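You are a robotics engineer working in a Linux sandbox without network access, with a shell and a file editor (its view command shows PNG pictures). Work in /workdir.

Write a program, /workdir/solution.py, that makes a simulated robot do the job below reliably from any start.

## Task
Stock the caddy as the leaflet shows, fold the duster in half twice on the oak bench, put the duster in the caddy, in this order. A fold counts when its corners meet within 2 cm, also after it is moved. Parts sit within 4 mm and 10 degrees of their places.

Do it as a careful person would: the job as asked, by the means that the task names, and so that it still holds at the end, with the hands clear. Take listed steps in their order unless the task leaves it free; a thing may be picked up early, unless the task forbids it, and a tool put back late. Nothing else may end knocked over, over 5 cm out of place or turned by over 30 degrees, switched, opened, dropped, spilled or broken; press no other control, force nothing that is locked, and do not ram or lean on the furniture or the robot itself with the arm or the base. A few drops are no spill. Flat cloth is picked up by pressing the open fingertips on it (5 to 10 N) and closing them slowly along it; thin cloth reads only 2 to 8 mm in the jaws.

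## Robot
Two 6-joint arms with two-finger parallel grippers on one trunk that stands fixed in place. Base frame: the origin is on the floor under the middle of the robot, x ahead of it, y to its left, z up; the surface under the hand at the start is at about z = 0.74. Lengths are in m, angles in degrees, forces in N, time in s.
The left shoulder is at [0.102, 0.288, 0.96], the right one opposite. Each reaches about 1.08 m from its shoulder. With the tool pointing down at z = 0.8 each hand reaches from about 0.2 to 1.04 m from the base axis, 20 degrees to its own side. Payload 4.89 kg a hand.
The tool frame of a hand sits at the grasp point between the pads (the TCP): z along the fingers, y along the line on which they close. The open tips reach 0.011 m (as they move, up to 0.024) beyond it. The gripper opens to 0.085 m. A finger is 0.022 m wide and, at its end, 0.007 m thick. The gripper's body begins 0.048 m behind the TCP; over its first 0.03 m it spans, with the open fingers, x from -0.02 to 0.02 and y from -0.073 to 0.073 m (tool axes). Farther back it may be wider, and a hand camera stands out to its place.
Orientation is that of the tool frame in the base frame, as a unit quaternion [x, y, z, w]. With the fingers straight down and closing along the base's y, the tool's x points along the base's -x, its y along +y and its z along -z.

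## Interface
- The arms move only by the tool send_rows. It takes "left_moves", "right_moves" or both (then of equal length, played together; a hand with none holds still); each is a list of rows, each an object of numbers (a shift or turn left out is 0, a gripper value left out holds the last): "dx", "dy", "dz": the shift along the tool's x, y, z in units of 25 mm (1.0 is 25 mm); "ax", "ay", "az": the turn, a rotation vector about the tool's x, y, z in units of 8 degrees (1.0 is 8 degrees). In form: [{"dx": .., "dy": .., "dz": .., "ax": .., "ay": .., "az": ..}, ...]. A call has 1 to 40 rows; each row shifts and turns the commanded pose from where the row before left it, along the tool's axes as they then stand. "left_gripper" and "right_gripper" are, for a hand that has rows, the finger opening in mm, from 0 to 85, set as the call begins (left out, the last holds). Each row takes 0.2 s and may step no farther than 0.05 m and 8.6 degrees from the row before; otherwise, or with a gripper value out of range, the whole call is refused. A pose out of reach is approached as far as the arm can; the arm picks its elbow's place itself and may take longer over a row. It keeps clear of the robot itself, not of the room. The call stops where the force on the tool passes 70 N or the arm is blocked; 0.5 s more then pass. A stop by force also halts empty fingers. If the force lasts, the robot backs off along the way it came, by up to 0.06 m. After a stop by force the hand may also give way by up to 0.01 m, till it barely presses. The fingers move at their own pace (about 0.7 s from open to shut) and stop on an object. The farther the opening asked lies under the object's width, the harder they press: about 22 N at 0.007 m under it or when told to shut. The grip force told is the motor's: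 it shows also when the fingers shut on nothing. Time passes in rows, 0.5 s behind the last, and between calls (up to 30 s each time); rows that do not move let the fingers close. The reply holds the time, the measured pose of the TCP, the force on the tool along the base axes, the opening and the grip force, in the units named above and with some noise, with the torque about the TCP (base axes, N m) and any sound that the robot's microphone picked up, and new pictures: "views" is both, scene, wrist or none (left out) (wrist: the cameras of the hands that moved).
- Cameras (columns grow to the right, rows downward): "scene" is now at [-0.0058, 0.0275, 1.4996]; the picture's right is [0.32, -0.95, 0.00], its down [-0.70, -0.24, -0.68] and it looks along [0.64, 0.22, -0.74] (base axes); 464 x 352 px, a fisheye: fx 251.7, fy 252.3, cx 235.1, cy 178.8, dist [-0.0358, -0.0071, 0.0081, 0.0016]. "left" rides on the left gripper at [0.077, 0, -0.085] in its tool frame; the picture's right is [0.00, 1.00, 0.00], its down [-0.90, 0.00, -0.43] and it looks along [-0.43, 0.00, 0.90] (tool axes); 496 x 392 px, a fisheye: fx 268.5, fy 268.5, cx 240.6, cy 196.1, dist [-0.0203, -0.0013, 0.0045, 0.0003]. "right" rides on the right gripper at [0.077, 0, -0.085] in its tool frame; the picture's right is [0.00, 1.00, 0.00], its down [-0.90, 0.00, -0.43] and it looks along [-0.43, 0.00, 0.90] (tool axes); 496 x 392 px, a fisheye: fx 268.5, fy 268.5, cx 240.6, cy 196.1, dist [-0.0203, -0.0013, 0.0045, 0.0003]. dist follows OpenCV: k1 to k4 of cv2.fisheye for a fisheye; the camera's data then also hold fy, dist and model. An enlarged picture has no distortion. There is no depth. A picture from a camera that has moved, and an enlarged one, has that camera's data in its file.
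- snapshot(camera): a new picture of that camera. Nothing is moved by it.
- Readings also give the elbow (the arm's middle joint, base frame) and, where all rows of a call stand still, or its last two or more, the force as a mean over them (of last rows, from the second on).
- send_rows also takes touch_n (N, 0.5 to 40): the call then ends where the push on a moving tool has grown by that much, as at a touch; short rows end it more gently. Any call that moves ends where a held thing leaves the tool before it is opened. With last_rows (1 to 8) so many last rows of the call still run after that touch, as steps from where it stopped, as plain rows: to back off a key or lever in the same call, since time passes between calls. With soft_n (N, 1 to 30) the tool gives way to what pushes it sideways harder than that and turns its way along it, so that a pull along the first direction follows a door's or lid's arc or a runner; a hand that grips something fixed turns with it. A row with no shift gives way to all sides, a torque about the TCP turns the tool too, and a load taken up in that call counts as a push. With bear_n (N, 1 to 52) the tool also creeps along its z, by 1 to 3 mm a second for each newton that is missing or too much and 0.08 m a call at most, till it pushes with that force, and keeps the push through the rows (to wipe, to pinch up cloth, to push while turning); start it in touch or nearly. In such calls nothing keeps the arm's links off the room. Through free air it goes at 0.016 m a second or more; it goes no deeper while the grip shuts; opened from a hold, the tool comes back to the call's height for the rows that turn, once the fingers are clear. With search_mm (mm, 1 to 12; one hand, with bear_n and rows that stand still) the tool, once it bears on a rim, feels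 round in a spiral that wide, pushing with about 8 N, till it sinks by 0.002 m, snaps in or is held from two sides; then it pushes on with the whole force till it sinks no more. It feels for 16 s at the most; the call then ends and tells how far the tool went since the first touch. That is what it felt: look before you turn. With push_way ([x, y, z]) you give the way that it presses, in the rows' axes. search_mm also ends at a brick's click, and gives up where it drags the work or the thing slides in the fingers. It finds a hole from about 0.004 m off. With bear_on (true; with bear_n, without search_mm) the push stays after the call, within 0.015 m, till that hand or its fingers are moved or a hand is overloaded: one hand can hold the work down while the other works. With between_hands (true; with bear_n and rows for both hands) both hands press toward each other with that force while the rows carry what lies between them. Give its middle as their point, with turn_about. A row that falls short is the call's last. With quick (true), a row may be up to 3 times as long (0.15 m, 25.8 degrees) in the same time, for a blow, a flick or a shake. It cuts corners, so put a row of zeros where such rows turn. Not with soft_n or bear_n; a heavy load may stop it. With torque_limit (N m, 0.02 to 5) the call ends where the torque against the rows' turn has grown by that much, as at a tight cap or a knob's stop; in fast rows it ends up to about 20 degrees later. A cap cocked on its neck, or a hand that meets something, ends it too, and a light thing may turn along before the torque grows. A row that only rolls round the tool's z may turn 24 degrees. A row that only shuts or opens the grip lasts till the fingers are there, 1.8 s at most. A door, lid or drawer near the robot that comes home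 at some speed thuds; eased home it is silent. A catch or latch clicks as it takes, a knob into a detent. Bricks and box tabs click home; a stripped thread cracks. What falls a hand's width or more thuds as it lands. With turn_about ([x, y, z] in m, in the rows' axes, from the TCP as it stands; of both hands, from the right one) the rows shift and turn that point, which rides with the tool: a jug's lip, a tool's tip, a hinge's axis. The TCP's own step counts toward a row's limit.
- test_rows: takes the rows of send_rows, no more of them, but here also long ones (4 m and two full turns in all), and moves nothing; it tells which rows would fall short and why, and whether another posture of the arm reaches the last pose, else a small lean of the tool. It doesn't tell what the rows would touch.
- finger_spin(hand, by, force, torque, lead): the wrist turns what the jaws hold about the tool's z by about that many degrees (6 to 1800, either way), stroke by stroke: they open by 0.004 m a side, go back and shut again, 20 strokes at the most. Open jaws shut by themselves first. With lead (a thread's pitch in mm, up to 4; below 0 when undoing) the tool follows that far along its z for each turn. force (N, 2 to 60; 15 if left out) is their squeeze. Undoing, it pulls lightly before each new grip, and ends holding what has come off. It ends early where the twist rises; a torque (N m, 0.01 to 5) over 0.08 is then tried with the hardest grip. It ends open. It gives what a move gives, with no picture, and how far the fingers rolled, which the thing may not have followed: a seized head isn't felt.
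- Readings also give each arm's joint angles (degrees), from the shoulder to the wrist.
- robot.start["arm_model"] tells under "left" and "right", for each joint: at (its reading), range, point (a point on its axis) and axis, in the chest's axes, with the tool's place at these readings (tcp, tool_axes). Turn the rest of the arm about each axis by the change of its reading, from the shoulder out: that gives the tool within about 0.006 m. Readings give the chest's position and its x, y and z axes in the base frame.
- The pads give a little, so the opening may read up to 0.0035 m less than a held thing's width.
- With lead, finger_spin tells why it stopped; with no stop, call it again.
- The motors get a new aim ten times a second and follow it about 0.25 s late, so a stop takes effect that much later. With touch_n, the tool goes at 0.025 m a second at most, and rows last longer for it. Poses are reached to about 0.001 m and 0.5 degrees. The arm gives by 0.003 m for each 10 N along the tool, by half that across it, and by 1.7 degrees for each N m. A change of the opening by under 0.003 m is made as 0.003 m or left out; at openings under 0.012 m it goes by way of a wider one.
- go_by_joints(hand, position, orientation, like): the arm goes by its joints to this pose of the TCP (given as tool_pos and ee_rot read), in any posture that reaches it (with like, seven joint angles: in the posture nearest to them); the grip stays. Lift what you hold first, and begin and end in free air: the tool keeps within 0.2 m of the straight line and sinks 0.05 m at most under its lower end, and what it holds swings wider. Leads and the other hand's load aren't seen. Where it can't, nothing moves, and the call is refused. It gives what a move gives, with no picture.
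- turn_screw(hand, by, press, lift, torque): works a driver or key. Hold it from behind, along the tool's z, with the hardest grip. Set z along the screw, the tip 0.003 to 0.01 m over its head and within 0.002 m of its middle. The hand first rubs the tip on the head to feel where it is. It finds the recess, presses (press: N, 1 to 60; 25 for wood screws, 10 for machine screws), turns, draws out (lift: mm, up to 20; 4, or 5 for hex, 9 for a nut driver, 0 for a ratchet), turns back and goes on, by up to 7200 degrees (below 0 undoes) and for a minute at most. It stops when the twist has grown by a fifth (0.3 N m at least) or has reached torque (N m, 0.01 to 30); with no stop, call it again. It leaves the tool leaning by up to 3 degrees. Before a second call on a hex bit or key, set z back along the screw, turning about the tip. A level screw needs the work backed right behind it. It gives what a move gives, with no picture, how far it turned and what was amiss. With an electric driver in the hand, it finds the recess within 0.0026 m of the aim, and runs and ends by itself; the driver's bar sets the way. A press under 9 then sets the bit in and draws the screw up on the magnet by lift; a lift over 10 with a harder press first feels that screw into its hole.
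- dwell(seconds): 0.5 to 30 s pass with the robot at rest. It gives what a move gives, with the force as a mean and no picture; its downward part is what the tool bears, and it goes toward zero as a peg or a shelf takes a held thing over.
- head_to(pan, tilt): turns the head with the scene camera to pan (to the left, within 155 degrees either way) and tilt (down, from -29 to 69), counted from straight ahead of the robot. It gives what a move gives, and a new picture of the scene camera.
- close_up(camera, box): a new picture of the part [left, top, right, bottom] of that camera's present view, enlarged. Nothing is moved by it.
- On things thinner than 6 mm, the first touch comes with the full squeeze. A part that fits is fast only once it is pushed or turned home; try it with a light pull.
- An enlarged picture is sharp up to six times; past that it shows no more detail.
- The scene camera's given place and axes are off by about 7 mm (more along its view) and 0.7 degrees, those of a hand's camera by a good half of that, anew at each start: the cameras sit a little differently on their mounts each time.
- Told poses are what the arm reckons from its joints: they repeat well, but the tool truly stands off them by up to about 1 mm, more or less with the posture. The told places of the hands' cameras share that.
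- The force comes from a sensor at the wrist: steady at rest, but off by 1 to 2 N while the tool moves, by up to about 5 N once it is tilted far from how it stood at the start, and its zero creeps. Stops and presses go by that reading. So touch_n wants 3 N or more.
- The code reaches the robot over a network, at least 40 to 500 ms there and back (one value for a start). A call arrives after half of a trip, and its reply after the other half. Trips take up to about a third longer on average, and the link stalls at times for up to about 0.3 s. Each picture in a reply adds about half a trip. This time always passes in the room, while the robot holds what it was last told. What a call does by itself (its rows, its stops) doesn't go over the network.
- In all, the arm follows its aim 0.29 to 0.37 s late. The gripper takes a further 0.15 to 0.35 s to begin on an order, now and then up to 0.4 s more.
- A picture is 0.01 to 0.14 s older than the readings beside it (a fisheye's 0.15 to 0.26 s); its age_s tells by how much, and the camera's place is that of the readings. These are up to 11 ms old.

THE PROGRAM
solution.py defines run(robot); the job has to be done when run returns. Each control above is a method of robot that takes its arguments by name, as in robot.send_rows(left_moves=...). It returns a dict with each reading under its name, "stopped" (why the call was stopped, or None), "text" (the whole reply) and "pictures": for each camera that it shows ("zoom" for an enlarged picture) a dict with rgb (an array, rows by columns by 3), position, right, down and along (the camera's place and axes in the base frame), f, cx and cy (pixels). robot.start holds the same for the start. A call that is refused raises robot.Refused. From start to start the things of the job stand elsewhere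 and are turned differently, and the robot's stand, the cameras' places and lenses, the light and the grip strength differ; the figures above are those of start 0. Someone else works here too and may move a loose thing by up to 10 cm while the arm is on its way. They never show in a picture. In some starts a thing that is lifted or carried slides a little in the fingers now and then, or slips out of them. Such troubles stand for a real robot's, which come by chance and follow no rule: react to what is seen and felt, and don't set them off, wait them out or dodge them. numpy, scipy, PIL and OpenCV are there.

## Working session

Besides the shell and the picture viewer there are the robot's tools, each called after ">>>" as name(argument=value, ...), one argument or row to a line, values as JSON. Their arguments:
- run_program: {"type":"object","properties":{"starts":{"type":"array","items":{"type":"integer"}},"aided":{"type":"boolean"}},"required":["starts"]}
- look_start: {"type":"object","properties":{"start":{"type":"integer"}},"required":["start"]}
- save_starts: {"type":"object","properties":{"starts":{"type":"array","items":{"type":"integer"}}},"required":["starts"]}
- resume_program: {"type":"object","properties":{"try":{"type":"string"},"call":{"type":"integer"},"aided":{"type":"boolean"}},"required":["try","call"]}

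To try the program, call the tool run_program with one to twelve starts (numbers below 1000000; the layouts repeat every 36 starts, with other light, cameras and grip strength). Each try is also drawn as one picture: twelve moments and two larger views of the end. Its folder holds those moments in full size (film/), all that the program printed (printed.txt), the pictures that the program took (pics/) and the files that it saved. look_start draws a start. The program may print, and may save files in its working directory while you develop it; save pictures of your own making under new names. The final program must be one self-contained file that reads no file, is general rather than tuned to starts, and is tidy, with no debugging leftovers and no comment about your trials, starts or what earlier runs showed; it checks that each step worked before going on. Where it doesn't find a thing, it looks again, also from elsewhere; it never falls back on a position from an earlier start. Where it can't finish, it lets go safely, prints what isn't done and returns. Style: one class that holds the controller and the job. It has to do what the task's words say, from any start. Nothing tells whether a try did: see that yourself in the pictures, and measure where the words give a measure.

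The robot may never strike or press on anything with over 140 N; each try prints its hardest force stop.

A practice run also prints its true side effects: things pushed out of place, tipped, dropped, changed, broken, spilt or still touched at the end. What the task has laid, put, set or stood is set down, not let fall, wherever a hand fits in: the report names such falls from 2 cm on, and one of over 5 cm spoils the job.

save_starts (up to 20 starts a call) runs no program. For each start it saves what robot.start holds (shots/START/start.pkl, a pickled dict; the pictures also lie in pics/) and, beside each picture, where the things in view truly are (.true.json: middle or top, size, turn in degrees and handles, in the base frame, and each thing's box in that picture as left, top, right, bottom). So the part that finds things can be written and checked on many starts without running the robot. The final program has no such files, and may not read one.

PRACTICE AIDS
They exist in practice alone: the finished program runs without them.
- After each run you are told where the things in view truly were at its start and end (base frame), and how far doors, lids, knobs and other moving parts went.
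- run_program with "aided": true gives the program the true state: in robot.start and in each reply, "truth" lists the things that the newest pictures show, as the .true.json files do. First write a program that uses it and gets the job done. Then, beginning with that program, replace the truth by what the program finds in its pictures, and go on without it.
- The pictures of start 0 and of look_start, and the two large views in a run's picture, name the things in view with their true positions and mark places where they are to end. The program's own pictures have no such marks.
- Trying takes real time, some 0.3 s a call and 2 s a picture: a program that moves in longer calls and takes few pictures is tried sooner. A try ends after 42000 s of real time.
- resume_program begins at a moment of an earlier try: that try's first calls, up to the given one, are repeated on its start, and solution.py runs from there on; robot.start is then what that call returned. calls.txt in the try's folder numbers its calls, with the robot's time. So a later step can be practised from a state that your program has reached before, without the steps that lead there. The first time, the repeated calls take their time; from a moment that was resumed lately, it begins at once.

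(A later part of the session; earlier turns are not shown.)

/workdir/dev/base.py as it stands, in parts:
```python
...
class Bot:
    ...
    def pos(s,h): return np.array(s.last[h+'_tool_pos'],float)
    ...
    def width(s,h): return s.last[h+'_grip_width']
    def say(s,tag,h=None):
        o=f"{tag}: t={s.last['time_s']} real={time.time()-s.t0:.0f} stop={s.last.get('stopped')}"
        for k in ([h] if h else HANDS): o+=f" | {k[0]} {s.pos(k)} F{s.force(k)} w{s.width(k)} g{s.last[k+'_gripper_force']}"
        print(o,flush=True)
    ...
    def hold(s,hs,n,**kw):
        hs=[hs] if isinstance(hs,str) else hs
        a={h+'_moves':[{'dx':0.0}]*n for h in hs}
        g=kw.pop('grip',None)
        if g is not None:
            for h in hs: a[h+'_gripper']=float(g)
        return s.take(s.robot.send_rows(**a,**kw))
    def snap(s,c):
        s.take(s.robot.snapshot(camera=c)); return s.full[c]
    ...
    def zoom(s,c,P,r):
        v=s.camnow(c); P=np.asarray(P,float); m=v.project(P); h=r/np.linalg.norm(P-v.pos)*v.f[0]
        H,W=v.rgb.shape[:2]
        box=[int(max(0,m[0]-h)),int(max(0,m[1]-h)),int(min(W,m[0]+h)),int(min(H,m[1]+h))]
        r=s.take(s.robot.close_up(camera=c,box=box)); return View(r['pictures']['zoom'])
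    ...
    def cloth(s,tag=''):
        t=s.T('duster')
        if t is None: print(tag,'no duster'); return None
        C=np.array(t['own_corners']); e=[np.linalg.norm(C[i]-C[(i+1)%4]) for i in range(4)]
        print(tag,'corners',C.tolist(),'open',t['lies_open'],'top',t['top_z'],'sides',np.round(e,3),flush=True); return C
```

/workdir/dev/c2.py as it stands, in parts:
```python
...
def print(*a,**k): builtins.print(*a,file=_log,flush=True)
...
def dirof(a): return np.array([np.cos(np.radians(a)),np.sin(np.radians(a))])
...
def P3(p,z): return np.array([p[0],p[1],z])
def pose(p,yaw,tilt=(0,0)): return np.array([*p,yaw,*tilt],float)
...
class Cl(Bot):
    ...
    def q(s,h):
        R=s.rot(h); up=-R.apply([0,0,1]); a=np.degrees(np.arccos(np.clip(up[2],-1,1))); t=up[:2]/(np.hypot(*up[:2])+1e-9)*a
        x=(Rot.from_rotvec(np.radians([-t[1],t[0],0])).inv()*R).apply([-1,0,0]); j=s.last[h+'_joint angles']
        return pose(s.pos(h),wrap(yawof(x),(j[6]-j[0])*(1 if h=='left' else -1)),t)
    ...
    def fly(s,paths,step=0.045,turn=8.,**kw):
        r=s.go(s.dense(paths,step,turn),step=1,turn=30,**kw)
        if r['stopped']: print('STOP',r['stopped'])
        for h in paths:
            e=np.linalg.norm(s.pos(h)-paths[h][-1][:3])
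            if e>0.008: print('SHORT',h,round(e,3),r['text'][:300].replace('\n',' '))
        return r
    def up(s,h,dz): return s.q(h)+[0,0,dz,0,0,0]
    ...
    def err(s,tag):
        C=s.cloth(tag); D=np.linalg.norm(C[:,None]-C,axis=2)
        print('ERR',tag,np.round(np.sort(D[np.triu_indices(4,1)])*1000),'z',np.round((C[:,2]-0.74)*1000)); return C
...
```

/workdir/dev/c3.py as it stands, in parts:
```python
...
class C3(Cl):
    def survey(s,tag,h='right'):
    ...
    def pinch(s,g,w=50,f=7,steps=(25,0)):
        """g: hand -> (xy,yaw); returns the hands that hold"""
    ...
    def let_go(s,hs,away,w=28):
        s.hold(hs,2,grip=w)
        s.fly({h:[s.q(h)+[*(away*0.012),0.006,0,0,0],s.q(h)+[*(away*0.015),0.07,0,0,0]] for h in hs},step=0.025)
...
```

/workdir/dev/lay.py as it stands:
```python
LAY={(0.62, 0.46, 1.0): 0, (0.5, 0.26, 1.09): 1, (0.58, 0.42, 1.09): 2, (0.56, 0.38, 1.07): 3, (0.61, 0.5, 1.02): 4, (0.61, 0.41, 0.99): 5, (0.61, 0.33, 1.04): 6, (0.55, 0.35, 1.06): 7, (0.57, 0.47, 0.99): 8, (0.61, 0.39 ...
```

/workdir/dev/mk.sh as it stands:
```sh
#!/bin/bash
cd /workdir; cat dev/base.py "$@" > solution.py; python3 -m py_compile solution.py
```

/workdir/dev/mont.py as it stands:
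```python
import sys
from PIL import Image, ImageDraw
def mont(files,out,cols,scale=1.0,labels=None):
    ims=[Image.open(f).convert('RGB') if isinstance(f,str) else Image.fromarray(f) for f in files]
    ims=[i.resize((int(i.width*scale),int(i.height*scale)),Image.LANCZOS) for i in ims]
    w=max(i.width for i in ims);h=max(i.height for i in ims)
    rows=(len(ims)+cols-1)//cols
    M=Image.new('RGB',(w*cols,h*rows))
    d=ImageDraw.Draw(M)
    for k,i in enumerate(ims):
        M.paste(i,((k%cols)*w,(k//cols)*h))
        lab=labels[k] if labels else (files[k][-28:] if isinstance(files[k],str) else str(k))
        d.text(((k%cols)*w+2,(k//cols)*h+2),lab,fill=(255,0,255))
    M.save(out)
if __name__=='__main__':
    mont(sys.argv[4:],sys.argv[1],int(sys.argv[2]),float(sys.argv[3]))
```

View /tmp/m.png

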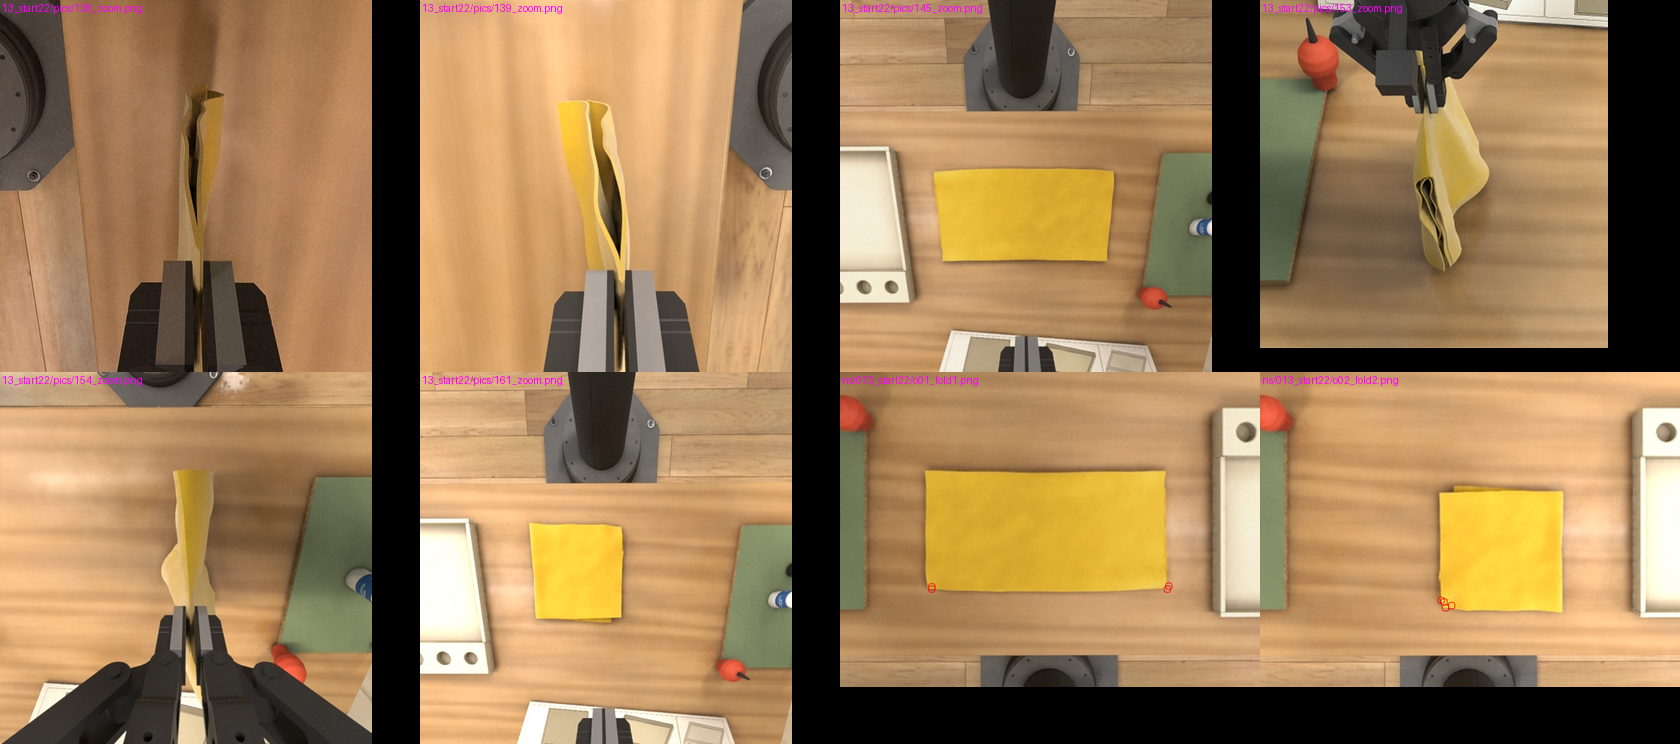

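```bash
cd /workdir; tail -2 runs/013_start22/calls.txt; grep fold2 runs/013_start22/log.txt | head -1
cat > dev/e10.py <<'EOF'
MODE='a'
def run(robot):
    s=C3(robot); s.W=W=np.array([0.528,0.0,0.74]); s.full={}
    s.snap('scene'); s.snap('right'); C=s.cloth('begin'); well=np.array([0.521,-0.325,0.746])
    p=np.array([0.5,-0.124])
    if MODE=='a':
        s.pinch({'right':(p+[0,0.018],90)},50,f=9); y=90; e=-0.062
    else:
        s.pinch({'right':(p+[0,0.026],0)},60,f=9,steps=(45,25,0)); y=0; e=-0.05
    s.zoom('scene',P3(p,0.76),0.15); s.err('pinched')
    s.fly({'right':[s.up('right',0.06)+[0,-0.01,0,0,0,0],pose(well+[0,0.12,0.115],y),pose(well+[0,0.04,0.11],y)]},step=0.02); s.zoom('scene',s.pos('right')-[0,-0.05,0.05],0.15); s.err('mid')
    s.fly({'right':[pose(well+[0,e,0.06],y),pose(well+[0,e,0.036],y)]},step=0.02); s.err('in')
    if MODE=='a':
        s.fly({'right':[pose(well+[0,e,0.028],y)]},step=0.004,bear_n=3,still=1)
        s.hold('right',3,grip=25,bear_n=3); s.hold('right',3,grip=48,bear_n=3); s.fly({'right':[s.up('right',0.08)]})
    else: s.let_go(['right'],np.array([0,-0.3]),26)
    s.W=P3(well,0.74); s.survey('well'); C=s.err('well'); s.zoom('right',C.mean(0),0.05); s.zoom('scene',well,0.15)
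EOF
bash dev/mk.sh dev/lay.py dev/c2.py dev/c3.py dev/e10.py; python3 dev/mock.py 0
```

```text
127 301.0 s send_rows
128 301.2 s close_up
fold2 corners [[0.424, 0.033, 0.745], [0.434, 0.039, 0.745], [0.432, 0.035, 0.743], [0.427, 0.025, 0.743]] open 0.27 top 0.762 sides [0.012 0.005 0.011 0.009]
ok 0 calls 20 sim 26
```

>>> resume_program(
  try="013_start22",
  call=127,
  aided=true,
)

```text
start 22: the program ran to its end; ended at 335 s after 20 calls; force stops 0; side effects: none; picture: runs/014_start22/film.png
truly, at the start (base frame, m): stubby brush middle [0.493, 0.339, 0.786], turned 45.0 degrees; air puffer middle [0.668, 0.241, 0.795], turned -75.0 degrees; cleaner bottle middle [0.543, 0.32, 0.785], turned -101.0 degrees; swab tube middle [0.654, 0.387, 0.783], turned -114.0 degrees; duster middle [0.606, -0.007, 0.757], its own corners [[0.545, -0.045, 0.741], [0.492, 0.009, 0.744], [0.672, -0.014, 0.741], [0.618, -0.083, 0.746]], 25% lying open; oak bench top [0.678, -0.02, 0.74], turned -90.0 degrees; caddy top [0.521, -0.325, 0.746], turned -90.0 degrees; cleaning job board middle [0.548, 0.315, 0.744], turned -90.0 degrees; caddy middle [0.548, -0.325, 0.755], turned -90.0 degrees; leaflet middle [0.863, 0.05, 0.873], turned -95.0 degrees
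truly, at the end (base frame, m): stubby brush middle [0.493, 0.339, 0.786], turned 45.0 degrees; air puffer middle [0.668, 0.241, 0.795], turned -75.0 degrees; cleaner bottle middle [0.543, 0.32, 0.785], turned -101.0 degrees; swab tube middle [0.654, 0.387, 0.783], turned -114.0 degrees; duster middle [0.519, -0.333, 0.754], its own corners [[0.451, -0.261, 0.749], [0.454, -0.257, 0.75], [0.455, -0.257, 0.748], [0.442, -0.271, 0.751]], 25% lying open; oak bench top [0.678, -0.02, 0.74], turned -90.0 degrees; caddy top [0.521, -0.325, 0.746], turned -90.0 degrees; caddy middle [0.548, -0.325, 0.755], turned -90.0 degrees; leaflet middle [0.863, 0.05, 0.873], turned -95.0 degrees; cleaning job board middle [0.548, 0.315, 0.744], turned -90.0 degrees
```

```bash
cd /workdir; sed -i "s/^MODE='a'/MODE='b'/" dev/e10.py; bash dev/mk.sh dev/lay.py dev/c2.py dev/c3.py dev/e10.py
```

```text
(no output)
```

>>> resume_program(
  try="013_start22",
  call=127,
  aided=true,
)

```text
start 22: the program ran to its end; ended at 333 s after 19 calls; force stops 0; side effects: none; picture: runs/015_start22/film.png
truly, at the start (base frame, m): stubby brush middle [0.493, 0.339, 0.786], turned 45.0 degrees; air puffer middle [0.668, 0.241, 0.795], turned -75.0 degrees; cleaner bottle middle [0.543, 0.32, 0.785], turned -101.0 degrees; swab tube middle [0.654, 0.387, 0.783], turned -114.0 degrees; duster middle [0.606, -0.007, 0.757], its own corners [[0.545, -0.045, 0.741], [0.492, 0.009, 0.744], [0.672, -0.014, 0.741], [0.618, -0.083, 0.746]], 25% lying open; oak bench top [0.678, -0.02, 0.74], turned -90.0 degrees; caddy top [0.521, -0.325, 0.746], turned -90.0 degrees; cleaning job board middle [0.548, 0.315, 0.744], turned -90.0 degrees; caddy middle [0.548,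 -0.325, 0.755], turned -90.0 degrees; leaflet middle [0.863, 0.05, 0.873], turned -95.0 degrees
truly, at the end (base frame, m): stubby brush middle [0.493, 0.339, 0.786], turned 45.0 degrees; air puffer middle [0.668, 0.241, 0.795], turned -75.0 degrees; cleaner bottle middle [0.543, 0.32, 0.785], turned -101.0 degrees; swab tube middle [0.654, 0.387, 0.783], turned -114.0 degrees; duster middle [0.52, -0.342, 0.753], its own corners [[0.444, -0.274, 0.753], [0.464, -0.26, 0.753], [0.452, -0.261, 0.755], [0.45, -0.266, 0.752]], 24% lying open; oak bench top [0.678, -0.02, 0.74], turned -90.0 degrees; caddy top [0.521, -0.325, 0.746], turned -90.0 degrees; caddy middle [0.548, -0.325, 0.755], turned -90.0 degrees; leaflet middle [0.863, 0.05, 0.873], turned -95.0 degrees; cleaning job board middle [0.548, 0.315, 0.744], turned -90.0 degrees
```

```bash
cd /workdir; for r in 014 015; do grep -v corners runs/${r}_start22/log.txt | cut -c1-200; done ; python3 dev/mont.py /tmp/m.png 5 0.65 $(ls runs/014_start22/pics/*zoom.png | tail -5) $(ls runs/015_start22/pics/*zoom.png | tail -5)
```

```text
PINCH w 50 {'right': (0.006, 0.7654)}
ERR pinched [ 3.  7. 11. 13. 13. 13.] z [5. 5. 3. 2.]
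ERR mid [ 4. 12. 16. 16. 25. 27.] z [17. 10.  7. 14.]
ERR in [ 1.  4.  5. 13. 17. 18.] z [ 9.  9.  8. 11.]
  area 0.0248 t 333.0 real 155
ERR well [ 2.  5.  6. 14. 18. 19.] z [ 9. 10.  8. 11.]
PINCH w 60 {'right': (0.004, 0.7593)}
ERR pinched [ 2.  3. 12. 13. 14. 16.] z [3. 5. 4. 3.]
ERR mid [ 6. 11. 14. 16. 17. 23.] z [20. 12.  9. 11.]
ERR in [ 7.  9. 12. 15. 16. 24.] z [13. 14. 15. 12.]
  area 0.0238 t 331.3 real 147
ERR well [ 6. 10. 12. 15. 15. 24.] z [13. 13. 15. 12.]
```

View /tmp/m.png

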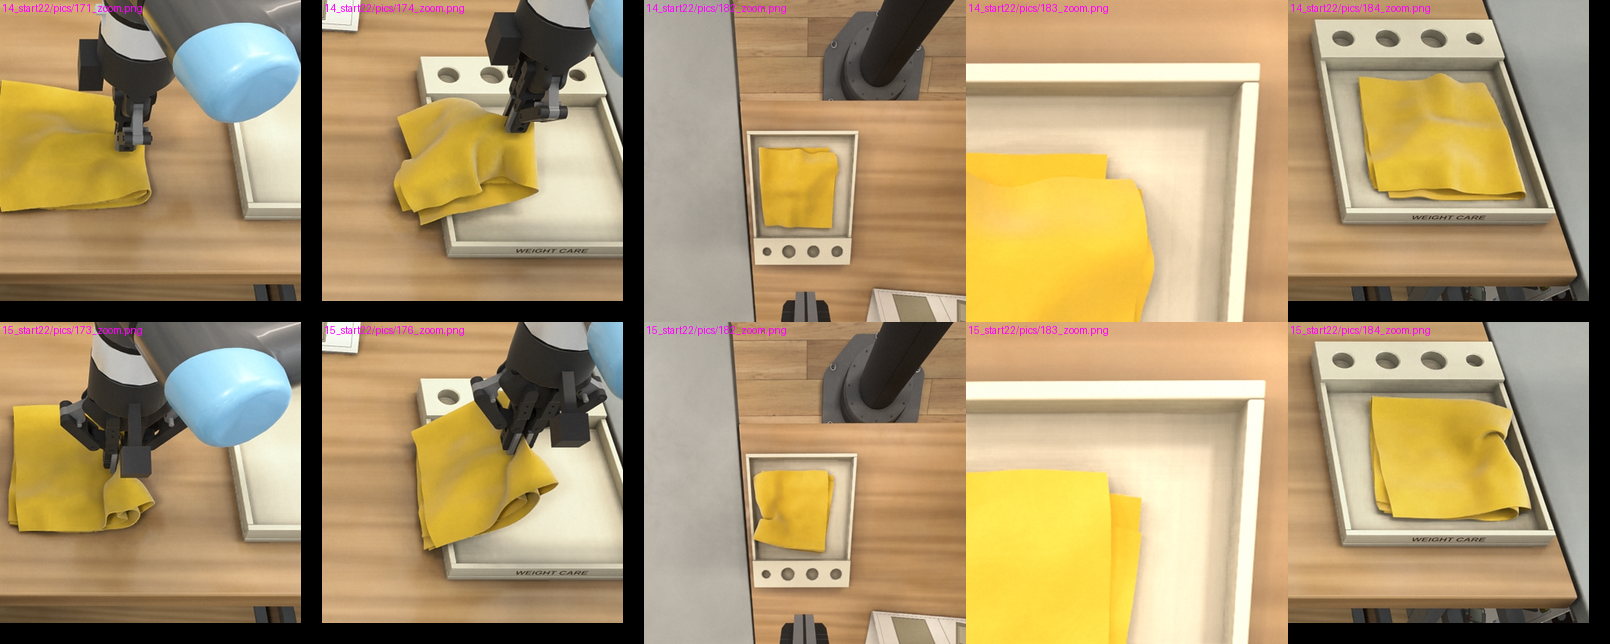

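```bash
cd /workdir
cat > dev/e11.py <<'EOF'
MODE='a'
def run(robot):
    s=C3(robot); s.W=W=np.array([0.528,0.0,0.74]); s.full={}
    s.snap('scene'); s.snap('right'); C=s.cloth('begin'); well=np.array([0.521,-0.325,0.746])
    c=np.array([0.424,0.039]); u=dirof(-45); d=dirof(-45)
    if MODE=='a':
        s.pinch({'right':(c+u*0.02,45)},55,f=9,steps=(35,20,0)); y=45
    else:
        s.pinch({'right':(c+u*0.026,-45)},58,f=9,steps=(35,20,0)); y=135
    s.zoom('scene',P3(c,0.76),0.1); s.err('pinched')
    s.fly({'right':[s.up('right',0.06)+[*(u*0.02),0,0,0,0],s.up('right',0.27)+[*(u*0.13),0,0,0,0]]},step=0.025)
    s.fly({'right':[pose(well+P3(-d*0.09,0.28),y)]},still=3); s.zoom('scene',s.pos('right')-[0,0,0.12],0.17); s.zoom('right',s.pos('right')-[0,0,0.12],0.15); s.err('mid')
    s.fly({'right':[pose(well+P3(-d*0.11,0.235),y),pose(well+P3(-d*0.02,0.18),y),pose(well+P3(d*0.07,0.07),y),pose(well+P3(d*0.085,0.033),y)]},step=0.02); s.err('in')
    s.let_go(['right'],d*0.3,26)
    s.W=P3(well,0.74); s.survey('well'); C=s.err('well'); s.zoom('scene',well,0.15)
EOF
bash dev/mk.sh dev/lay.py dev/c2.py dev/c3.py dev/e11.py; python3 dev/mock.py 0
```

```text
ok 0 calls 20 sim 27
```

>>> resume_program(
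  try="013_start22",
  call=127,
  aided=true,
)

```text
start 22: the program ran to its end; ended at 340 s after 20 calls; force stops 0; side effects: none; picture: runs/016_start22/film.png
truly, at the start (base frame, m): stubby brush middle [0.493, 0.339, 0.786], turned 45.0 degrees; air puffer middle [0.668, 0.241, 0.795], turned -75.0 degrees; cleaner bottle middle [0.543, 0.32, 0.785], turned -101.0 degrees; swab tube middle [0.654, 0.387, 0.783], turned -114.0 degrees; duster middle [0.606, -0.007, 0.757], its own corners [[0.545, -0.045, 0.741], [0.492, 0.009, 0.744], [0.672, -0.014, 0.741], [0.618, -0.083, 0.746]], 25% lying open; oak bench top [0.678, -0.02, 0.74], turned -90.0 degrees; caddy top [0.521, -0.325, 0.746], turned -90.0 degrees; cleaning job board middle [0.548, 0.315, 0.744], turned -90.0 degrees; caddy middle [0.548, -0.325, 0.755], turned -90.0 degrees; leaflet middle [0.863, 0.05, 0.873], turned -95.0 degrees
truly, at the end (base frame, m): stubby brush middle [0.493, 0.339, 0.786], turned 45.0 degrees; air puffer middle [0.668, 0.241, 0.795], turned -75.0 degrees; cleaner bottle middle [0.543, 0.32, 0.785], turned -101.0 degrees; swab tube middle [0.654, 0.387, 0.783], turned -114.0 degrees; duster middle [0.539, -0.359, 0.758], its own corners [[0.576, -0.383, 0.789], [0.588, -0.365, 0.777], [0.585, -0.368, 0.781], [0.571, -0.387, 0.762]], 22% lying open; oak bench top [0.678, -0.02, 0.74], turned -90.0 degrees; caddy top [0.521, -0.325, 0.746], turned -90.0 degrees; caddy middle [0.548, -0.325, 0.755], turned -90.0 degrees; leaflet middle [0.863, 0.05, 0.873], turned -95.0 degrees; cleaning job board middle [0.548, 0.315, 0.744], turned -90.0 degrees
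```

```bash
cd /workdir; sed -i "s/^MODE='a'/MODE='b'/" dev/e11.py; bash dev/mk.sh dev/lay.py dev/c2.py dev/c3.py dev/e11.py
```

```text
(no output)
```

>>> resume_program(
  try="013_start22",
  call=127,
  aided=true,
)

```text
start 22: the program ran to its end; ended at 343 s after 20 calls; force stops 0; side effects: none; picture: runs/017_start22/film.png
truly, at the start (base frame, m): stubby brush middle [0.493, 0.339, 0.786], turned 45.0 degrees; air puffer middle [0.668, 0.241, 0.795], turned -75.0 degrees; cleaner bottle middle [0.543, 0.32, 0.785], turned -101.0 degrees; swab tube middle [0.654, 0.387, 0.783], turned -114.0 degrees; duster middle [0.606, -0.007, 0.757], its own corners [[0.545, -0.045, 0.741], [0.492, 0.009, 0.744], [0.672, -0.014, 0.741], [0.618, -0.083, 0.746]], 25% lying open; oak bench top [0.678, -0.02, 0.74], turned -90.0 degrees; caddy top [0.521, -0.325, 0.746], turned -90.0 degrees; cleaning job board middle [0.548, 0.315, 0.744], turned -90.0 degrees; caddy middle [0.548, -0.325, 0.755], turned -90.0 degrees; leaflet middle [0.863, 0.05, 0.873], turned -95.0 degrees
truly, at the end (base frame, m): stubby brush middle [0.493, 0.339, 0.786], turned 45.0 degrees; air puffer middle [0.668, 0.241, 0.795], turned -75.0 degrees; cleaner bottle middle [0.543, 0.32, 0.785], turned -101.0 degrees; swab tube middle [0.654, 0.387, 0.783], turned -114.0 degrees; duster middle [0.519, -0.324, 0.762], its own corners [[0.606, -0.395, 0.759], [0.593, -0.396, 0.762], [0.586, -0.397, 0.756], [0.549, -0.361, 0.747]], 21% lying open; oak bench top [0.678, -0.02, 0.74], turned -90.0 degrees; caddy top [0.521, -0.325, 0.746], turned -90.0 degrees; caddy middle [0.548, -0.325, 0.755], turned -90.0 degrees; leaflet middle [0.863, 0.05, 0.873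], turned -95.0 degrees; cleaning job board middle [0.548, 0.315, 0.744], turned -90.0 degrees
```

```bash
cd /workdir; for r in 016 017; do grep -v corners runs/${r}_start22/log.txt | cut -c1-200; done ; python3 dev/mont.py /tmp/m.png 5 0.65 $(ls runs/016_start22/pics/*zoom.png | tail -5) $(ls runs/017_start22/pics/*zoom.png | tail -5)
```

```text
PINCH w 55 {'right': (0.0036, 0.7622)}
ERR pinched [10. 11. 21. 25. 26. 27.] z [45. 26. 20. 18.]
ERR mid [10. 11. 21. 25. 26. 27.] z [295. 276. 270. 268.]
ERR in [10. 11. 21. 25. 26. 27.] z [48. 29. 23. 21.]
  area 0.0222 t 338.7 real 140
ERR well [ 6. 19. 25. 28. 30. 32.] z [49. 37. 41. 22.]
PINCH w 58 {'right': (0.0056, 0.7618)}
ERR pinched [ 4. 10. 11. 19. 20. 29.] z [22. 18. 21.  4.]
ERR mid [ 4.  7. 10. 32. 33. 36.] z [268. 270. 273. 247.]
ERR in [ 4.  7. 10. 57. 59. 64.] z [20. 23. 25.  7.]
  area 0.0197 t 341.3 real 121
ERR well [ 9. 13. 20. 52. 58. 67.] z [19. 22. 16.  7.]
```

View /tmp/m.png

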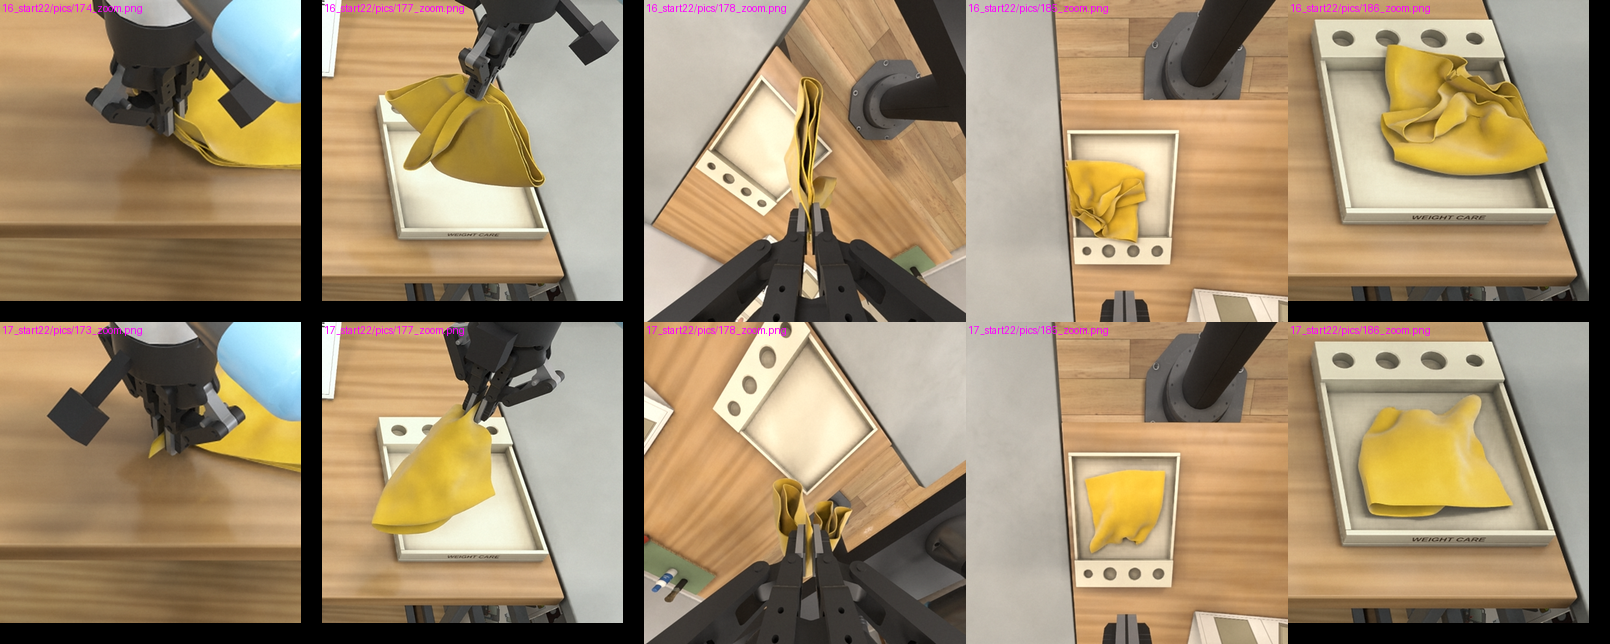

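```bash
cd /workdir
cat > dev/e12.py <<'EOF'
def oneside(s,h,edge,u,yaw,bite,f=8,gap=0.005,z=0.74):
    """inner finger stays at edge+u*bite; outer finger comes from off the cloth"""
    w=(bite+gap)*1000; inner=edge+u*bite; c=lambda w: inner-u*w/2000
    dz=np.interp(w,[0,45,65,85],[0,0.001,0.005,0.013])
    s.fly({h:[s.q(h),pose(P3(c(w),0.84),yaw),pose(P3(c(w),0.777-dz),yaw)]},grip=w)
    s.fly({h:[pose(P3(c(w),0.7655-dz),yaw)]},step=0.004,bear_n=f,still=1)
    for x in list(np.linspace(w,14,6)[1:])+[0]:
        s.fly({h:[pose(P3(c(max(x,7)),s.pos(h)[2]),yaw)]},step=0.0025,bear_n=f,grip=x,still=0 if x else 2)
    print('ONESIDE',s.width(h),s.pos(h))
def run(robot):
    s=C3(robot); s.W=W=np.array([0.528,0.0,0.74]); s.full={}
    s.snap('scene'); s.snap('right'); C=s.cloth('begin'); s.err('begin'); well=np.array([0.521,-0.325,0.746])
    p=np.array([0.5,-0.124]); y=0
    oneside(s,'right',p,np.array([0,1.]),0,0.055)
    s.zoom('scene',P3(p,0.76),0.15); s.err('pinched')
    s.fly({'right':[s.up('right',0.05)+[0,0.01,0,0,0,0],s.up('right',0.15)+[0,0.05,0,0,0,0]]},step=0.02,still=2); s.zoom('scene',s.pos('right')-[0,0,0.07],0.15); s.zoom('right',s.pos('right')-[0,0,0.07],0.12); s.err('hang')
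    s.fly({'right':[pose(well+[0,0.15,0.15],y),pose(well+[0,0.09,0.11],y),pose(well+[0,0.02,0.07],y),pose(well+[0,-0.026,0.04],y),pose(well+[0,-0.028,0.031],y)]},step=0.02); s.err('in')
    s.zoom('scene',well,0.15)
    for w in (15,30,45,58): s.fly({'right':[pose(well+[0,-0.025-w/2000,0.028],y)]},step=0.004,grip=w)
    s.fly({'right':[s.up('right',0.08)]})
    s.W=P3(well,0.74); s.survey('well'); C=s.err('well'); s.zoom('scene',well,0.15)
EOF
bash dev/mk.sh dev/lay.py dev/c2.py dev/c3.py dev/e12.py; python3 dev/mock.py 0
```

```text
ok 0 calls 25 sim 30
```

>>> resume_program(
  try="013_start22",
  call=127,
  aided=true,
)

```text
start 22: the program ran to its end; ended at 341 s after 25 calls; force stops 0; side effects: none; picture: runs/018_start22/film.png
truly, at the start (base frame, m): stubby brush middle [0.493, 0.339, 0.786], turned 45.0 degrees; air puffer middle [0.668, 0.241, 0.795], turned -75.0 degrees; cleaner bottle middle [0.543, 0.32, 0.785], turned -101.0 degrees; swab tube middle [0.654, 0.387, 0.783], turned -114.0 degrees; duster middle [0.606, -0.007, 0.757], its own corners [[0.545, -0.045, 0.741], [0.492, 0.009, 0.744], [0.672, -0.014, 0.741], [0.618, -0.083, 0.746]], 25% lying open; oak bench top [0.678, -0.02, 0.74], turned -90.0 degrees; caddy top [0.521, -0.325, 0.746], turned -90.0 degrees; cleaning job board middle [0.548, 0.315, 0.744], turned -90.0 degrees; caddy middle [0.548, -0.325, 0.755], turned -90.0 degrees; leaflet middle [0.863, 0.05, 0.873], turned -95.0 degrees
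truly, at the end (base frame, m): stubby brush middle [0.493, 0.339, 0.786], turned 45.0 degrees; air puffer middle [0.668, 0.241, 0.795], turned -75.0 degrees; cleaner bottle middle [0.543, 0.32, 0.785], turned -101.0 degrees; swab tube middle [0.654, 0.387, 0.783], turned -114.0 degrees; duster middle [0.515, -0.315, 0.756], its own corners [[0.44, -0.257, 0.75], [0.454, -0.244, 0.751], [0.43, -0.246, 0.751], [0.466, -0.248, 0.747]], 23% lying open; oak bench top [0.678, -0.02, 0.74], turned -90.0 degrees; caddy top [0.521, -0.325, 0.746], turned -90.0 degrees; caddy middle [0.548, -0.325, 0.755], turned -90.0 degrees; leaflet middle [0.863, 0.05, 0.873], turned -95.0 degrees; cleaning job board middle [0.548, 0.315, 0.744], turned -90.0 degrees
```

```bash
cd /workdir; for r in 018; do cat runs/${r}_start22/log.txt | cut -c1-160; done ; python3 dev/mont.py /tmp/m.png 3 0.8 $(ls runs/018_start22/pics/*zoom.png | tail -6)
```

```text
begin corners [[0.424, 0.033, 0.745], [0.434, 0.039, 0.745], [0.432, 0.035, 0.743], [0.427, 0.025, 0.743]] open 0.27 top 0.762 sides [0.012 0.005 0.011 0.009]
begin corners [[0.424, 0.033, 0.745], [0.434, 0.039, 0.745], [0.432, 0.035, 0.743], [0.427, 0.025, 0.743]] open 0.27 top 0.762 sides [0.012 0.005 0.011 0.009]
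ERR begin [ 5.  8.  9. 11. 12. 16.] z [5. 5. 3. 3.]
ONESIDE 0.0052 [ 0.4999 -0.0724  0.7677]
pinched corners [[0.417, 0.022, 0.744], [0.427, 0.031, 0.745], [0.426, 0.026, 0.743], [0.421, 0.012, 0.743]] open 0.21 top 0.779 sides [0.013 0.005 0.015 0.011]
ERR pinched [ 5. 10. 11. 13. 15. 20.] z [4. 5. 3. 3.]
hang corners [[0.433, 0.013, 0.818], [0.43, -0.011, 0.784], [0.42, -0.039, 0.772], [0.444, -0.049, 0.765]] open 0.11 top 0.92 sides [0.042 0.032 0.027 0.082]
ERR hang [27. 32. 42. 45. 71. 82.] z [78. 44. 32. 25.]
in corners [[0.447, -0.259, 0.751], [0.456, -0.246, 0.758], [0.434, -0.247, 0.75], [0.467, -0.248, 0.747]] open 0.21 top 0.786 sides [0.017 0.023 0.033 0.023]
ERR in [16. 17. 18. 23. 23. 33.] z [11. 18. 10.  7.]
well corners [[0.44, -0.257, 0.75], [0.454, -0.244, 0.751], [0.43, -0.246, 0.751], [0.466, -0.248, 0.747]] open 0.23 top 0.781 sides [0.019 0.024 0.036 0.028]
  area 0.023 t 339.2 real 157
well corners [[0.44, -0.257, 0.75], [0.454, -0.244, 0.751], [0.43, -0.246, 0.751], [0.466, -0.248, 0.747]] open 0.23 top 0.781 sides [0.019 0.024 0.036 0.028]
ERR well [13. 15. 19. 24. 28. 36.] z [10. 11. 11.  7.]
```

View /tmp/m.png

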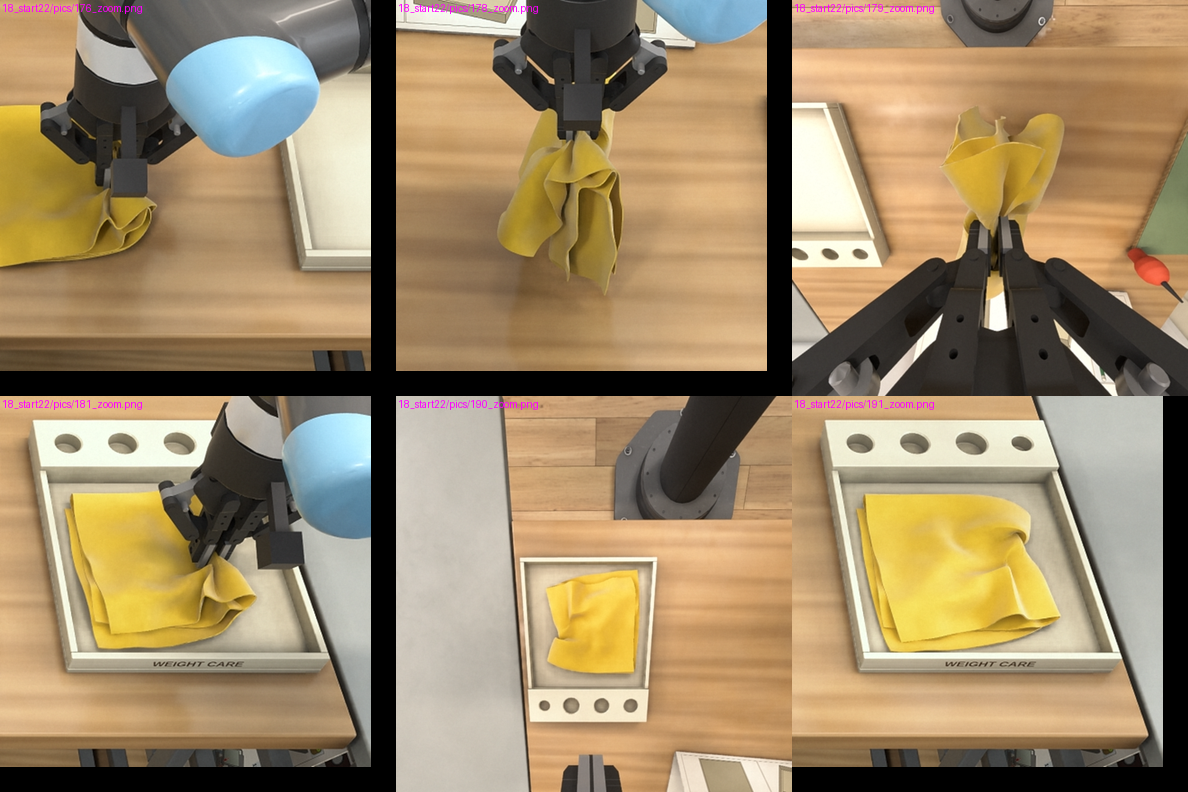

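```bash
cd /workdir
cat > dev/e13.py <<'EOF'
def run(robot):
    s=C3(robot); s.W=W=np.array([0.528,0.0,0.74]); s.full={}
    s.snap('scene'); s.snap('right'); s.snap('left'); C=s.cloth('begin'); well=np.array([0.521,-0.325,0.746])
    p=np.array([0.5,-0.124]); u=np.array([0,1.]); w=42; c=p+u*(0.027-w/2000); h='right'
    s.fly({h:[pose(P3(c,0.84),180),pose(P3(c,0.79),180)]},grip=w); s.zoom('scene',P3(p,0.76)-[0.03,0,0],0.08)
    s.fly({h:[pose(P3(c,0.766),180)]},step=0.004,bear_n=3,still=1); s.say('down',h); s.zoom('scene',P3(p,0.76)-[0.03,0,0],0.08); s.cloth('down')
    for k in (1,2,3):
        s.fly({h:[s.q(h)+[0,0.005,0,0,0,0]]},step=0.0025,bear_n=3); s.say('rub',h); s.zoom('scene',P3(p,0.76)-[0.03,0,0],0.08); s.cloth('rub')
    for x in (32,22,12,0):
        s.fly({h:[s.q(h)+[0,0.005,0,0,0,0]]},step=0.0025,bear_n=3,grip=x,still=0 if x else 2)
    s.say('shut',h); s.zoom('scene',P3(p,0.76)-[0.03,0,0],0.08); s.cloth('shut')
    s.fly({'right':[s.up('right',0.05)+[0,0.01,0,0,0,0],s.up('right',0.17)+[0,0.05,0,0,0,0]]},step=0.02,still=2); s.zoom('scene',s.pos('right')-[0,0,0.07],0.15); s.zoom('right',s.pos('right')-[0,0,0.07],0.12); s.err('hang')
EOF
bash dev/mk.sh dev/lay.py dev/c2.py dev/c3.py dev/e13.py; python3 dev/mock.py 0
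```

```text
ok 0 calls 21 sim 20
```

>>> resume_program(
  try="013_start22",
  call=127,
  aided=true,
)

```text
start 22: the program ran to its end; ended at 326 s after 21 calls; force stops 0; side effects: duster is still touched; picture: runs/019_start22/film.png
truly, at the start (base frame, m): stubby brush middle [0.493, 0.339, 0.786], turned 45.0 degrees; air puffer middle [0.668, 0.241, 0.795], turned -75.0 degrees; cleaner bottle middle [0.543, 0.32, 0.785], turned -101.0 degrees; swab tube middle [0.654, 0.387, 0.783], turned -114.0 degrees; duster middle [0.606, -0.007, 0.757], its own corners [[0.545, -0.045, 0.741], [0.492, 0.009, 0.744], [0.672, -0.014, 0.741], [0.618, -0.083, 0.746]], 25% lying open; oak bench top [0.678, -0.02, 0.74], turned -90.0 degrees; caddy top [0.521, -0.325, 0.746], turned -90.0 degrees; cleaning job board middle [0.548, 0.315, 0.744], turned -90.0 degrees; caddy middle [0.548, -0.325, 0.755], turned -90.0 degrees; leaflet middle [0.863, 0.05, 0.873], turned -95.0 degrees
truly, at the end (base frame, m): stubby brush middle [0.493, 0.339, 0.786], turned 45.0 degrees; air puffer middle [0.668, 0.241, 0.795], turned -75.0 degrees; cleaner bottle middle [0.543, 0.32, 0.785], turned -101.0 degrees; swab tube middle [0.654, 0.387, 0.783], turned -114.0 degrees; duster middle [0.494, -0.03, 0.843], its own corners [[0.418, -0.025, 0.777], [0.429, -0.028, 0.767], [0.424, -0.028, 0.768], [0.428, -0.034, 0.767]], 7% lying open; oak bench top [0.678, -0.02, 0.74], turned -90.0 degrees; caddy top [0.521, -0.325, 0.746], turned -90.0 degrees; cleaning job board middle [0.548, 0.315, 0.744], turned -90.0 degrees; caddy middle [0.548, -0.325, 0.755], turned -90.0 degrees; leaflet middle [0.863, 0.05, 0.873], turned -95.0 degrees
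```

```bash
cd /workdir; for r in 019; do cat runs/${r}_start22/log.txt | cut -c1-130; done ; python3 dev/mont.py /tmp/m.png 4 0.8 $(ls runs/019_start22/pics/*zoom.png | tail -8)
```

```text
begin corners [[0.424, 0.033, 0.745], [0.434, 0.039, 0.745], [0.432, 0.035, 0.743], [0.427, 0.025, 0.743]] open 0.27 top 0.762 sid
down: t=310.6 real=12 stop=None | r [ 0.5004 -0.118   0.7655] F[0.1 0.5 3.8] w0.042 g0.5
down corners [[0.424, 0.033, 0.745], [0.434, 0.039, 0.745], [0.432, 0.035, 0.743], [0.427, 0.025, 0.743]] open 0.27 top 0.762 side
rub: t=312.2 real=20 stop=None | r [ 0.5004 -0.1133  0.7653] F[-1.  -1.1  2.2] w0.042 g0.0
rub corners [[0.424, 0.035, 0.745], [0.434, 0.041, 0.744], [0.432, 0.036, 0.743], [0.427, 0.027, 0.743]] open 0.26 top 0.762 sides
rub: t=313.8 real=26 stop=None | r [ 0.5007 -0.1087  0.7652] F[ 0.  -1.8  2.9] w0.0424 g0.1
rub corners [[0.424, 0.038, 0.745], [0.434, 0.044, 0.744], [0.432, 0.039, 0.743], [0.427, 0.029, 0.743]] open 0.26 top 0.762 sides
rub: t=315.4 real=30 stop=None | r [ 0.5002 -0.1034  0.7651] F[ 0.5 -0.9  2.1] w0.0424 g0.0
rub corners [[0.424, 0.043, 0.745], [0.434, 0.049, 0.744], [0.432, 0.044, 0.743], [0.427, 0.035, 0.743]] open 0.26 top 0.762 sides
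shut: t=321.9 real=64 stop=None | r [ 0.5006 -0.0834  0.7683] F[-0.5 -1.5  3.4] w0.006 g12.7
shut corners [[0.419, 0.05, 0.745], [0.429, 0.056, 0.744], [0.427, 0.051, 0.743], [0.422, 0.041, 0.742]] open 0.25 top 0.769 sides
hang corners [[0.419, -0.037, 0.777], [0.43, -0.041, 0.767], [0.425, -0.047, 0.768], [0.428, -0.052, 0.767]] open 0.07 top 0.928 s
ERR hang [ 6.  8. 11. 15. 15. 20.] z [37. 27. 28. 27.]
```

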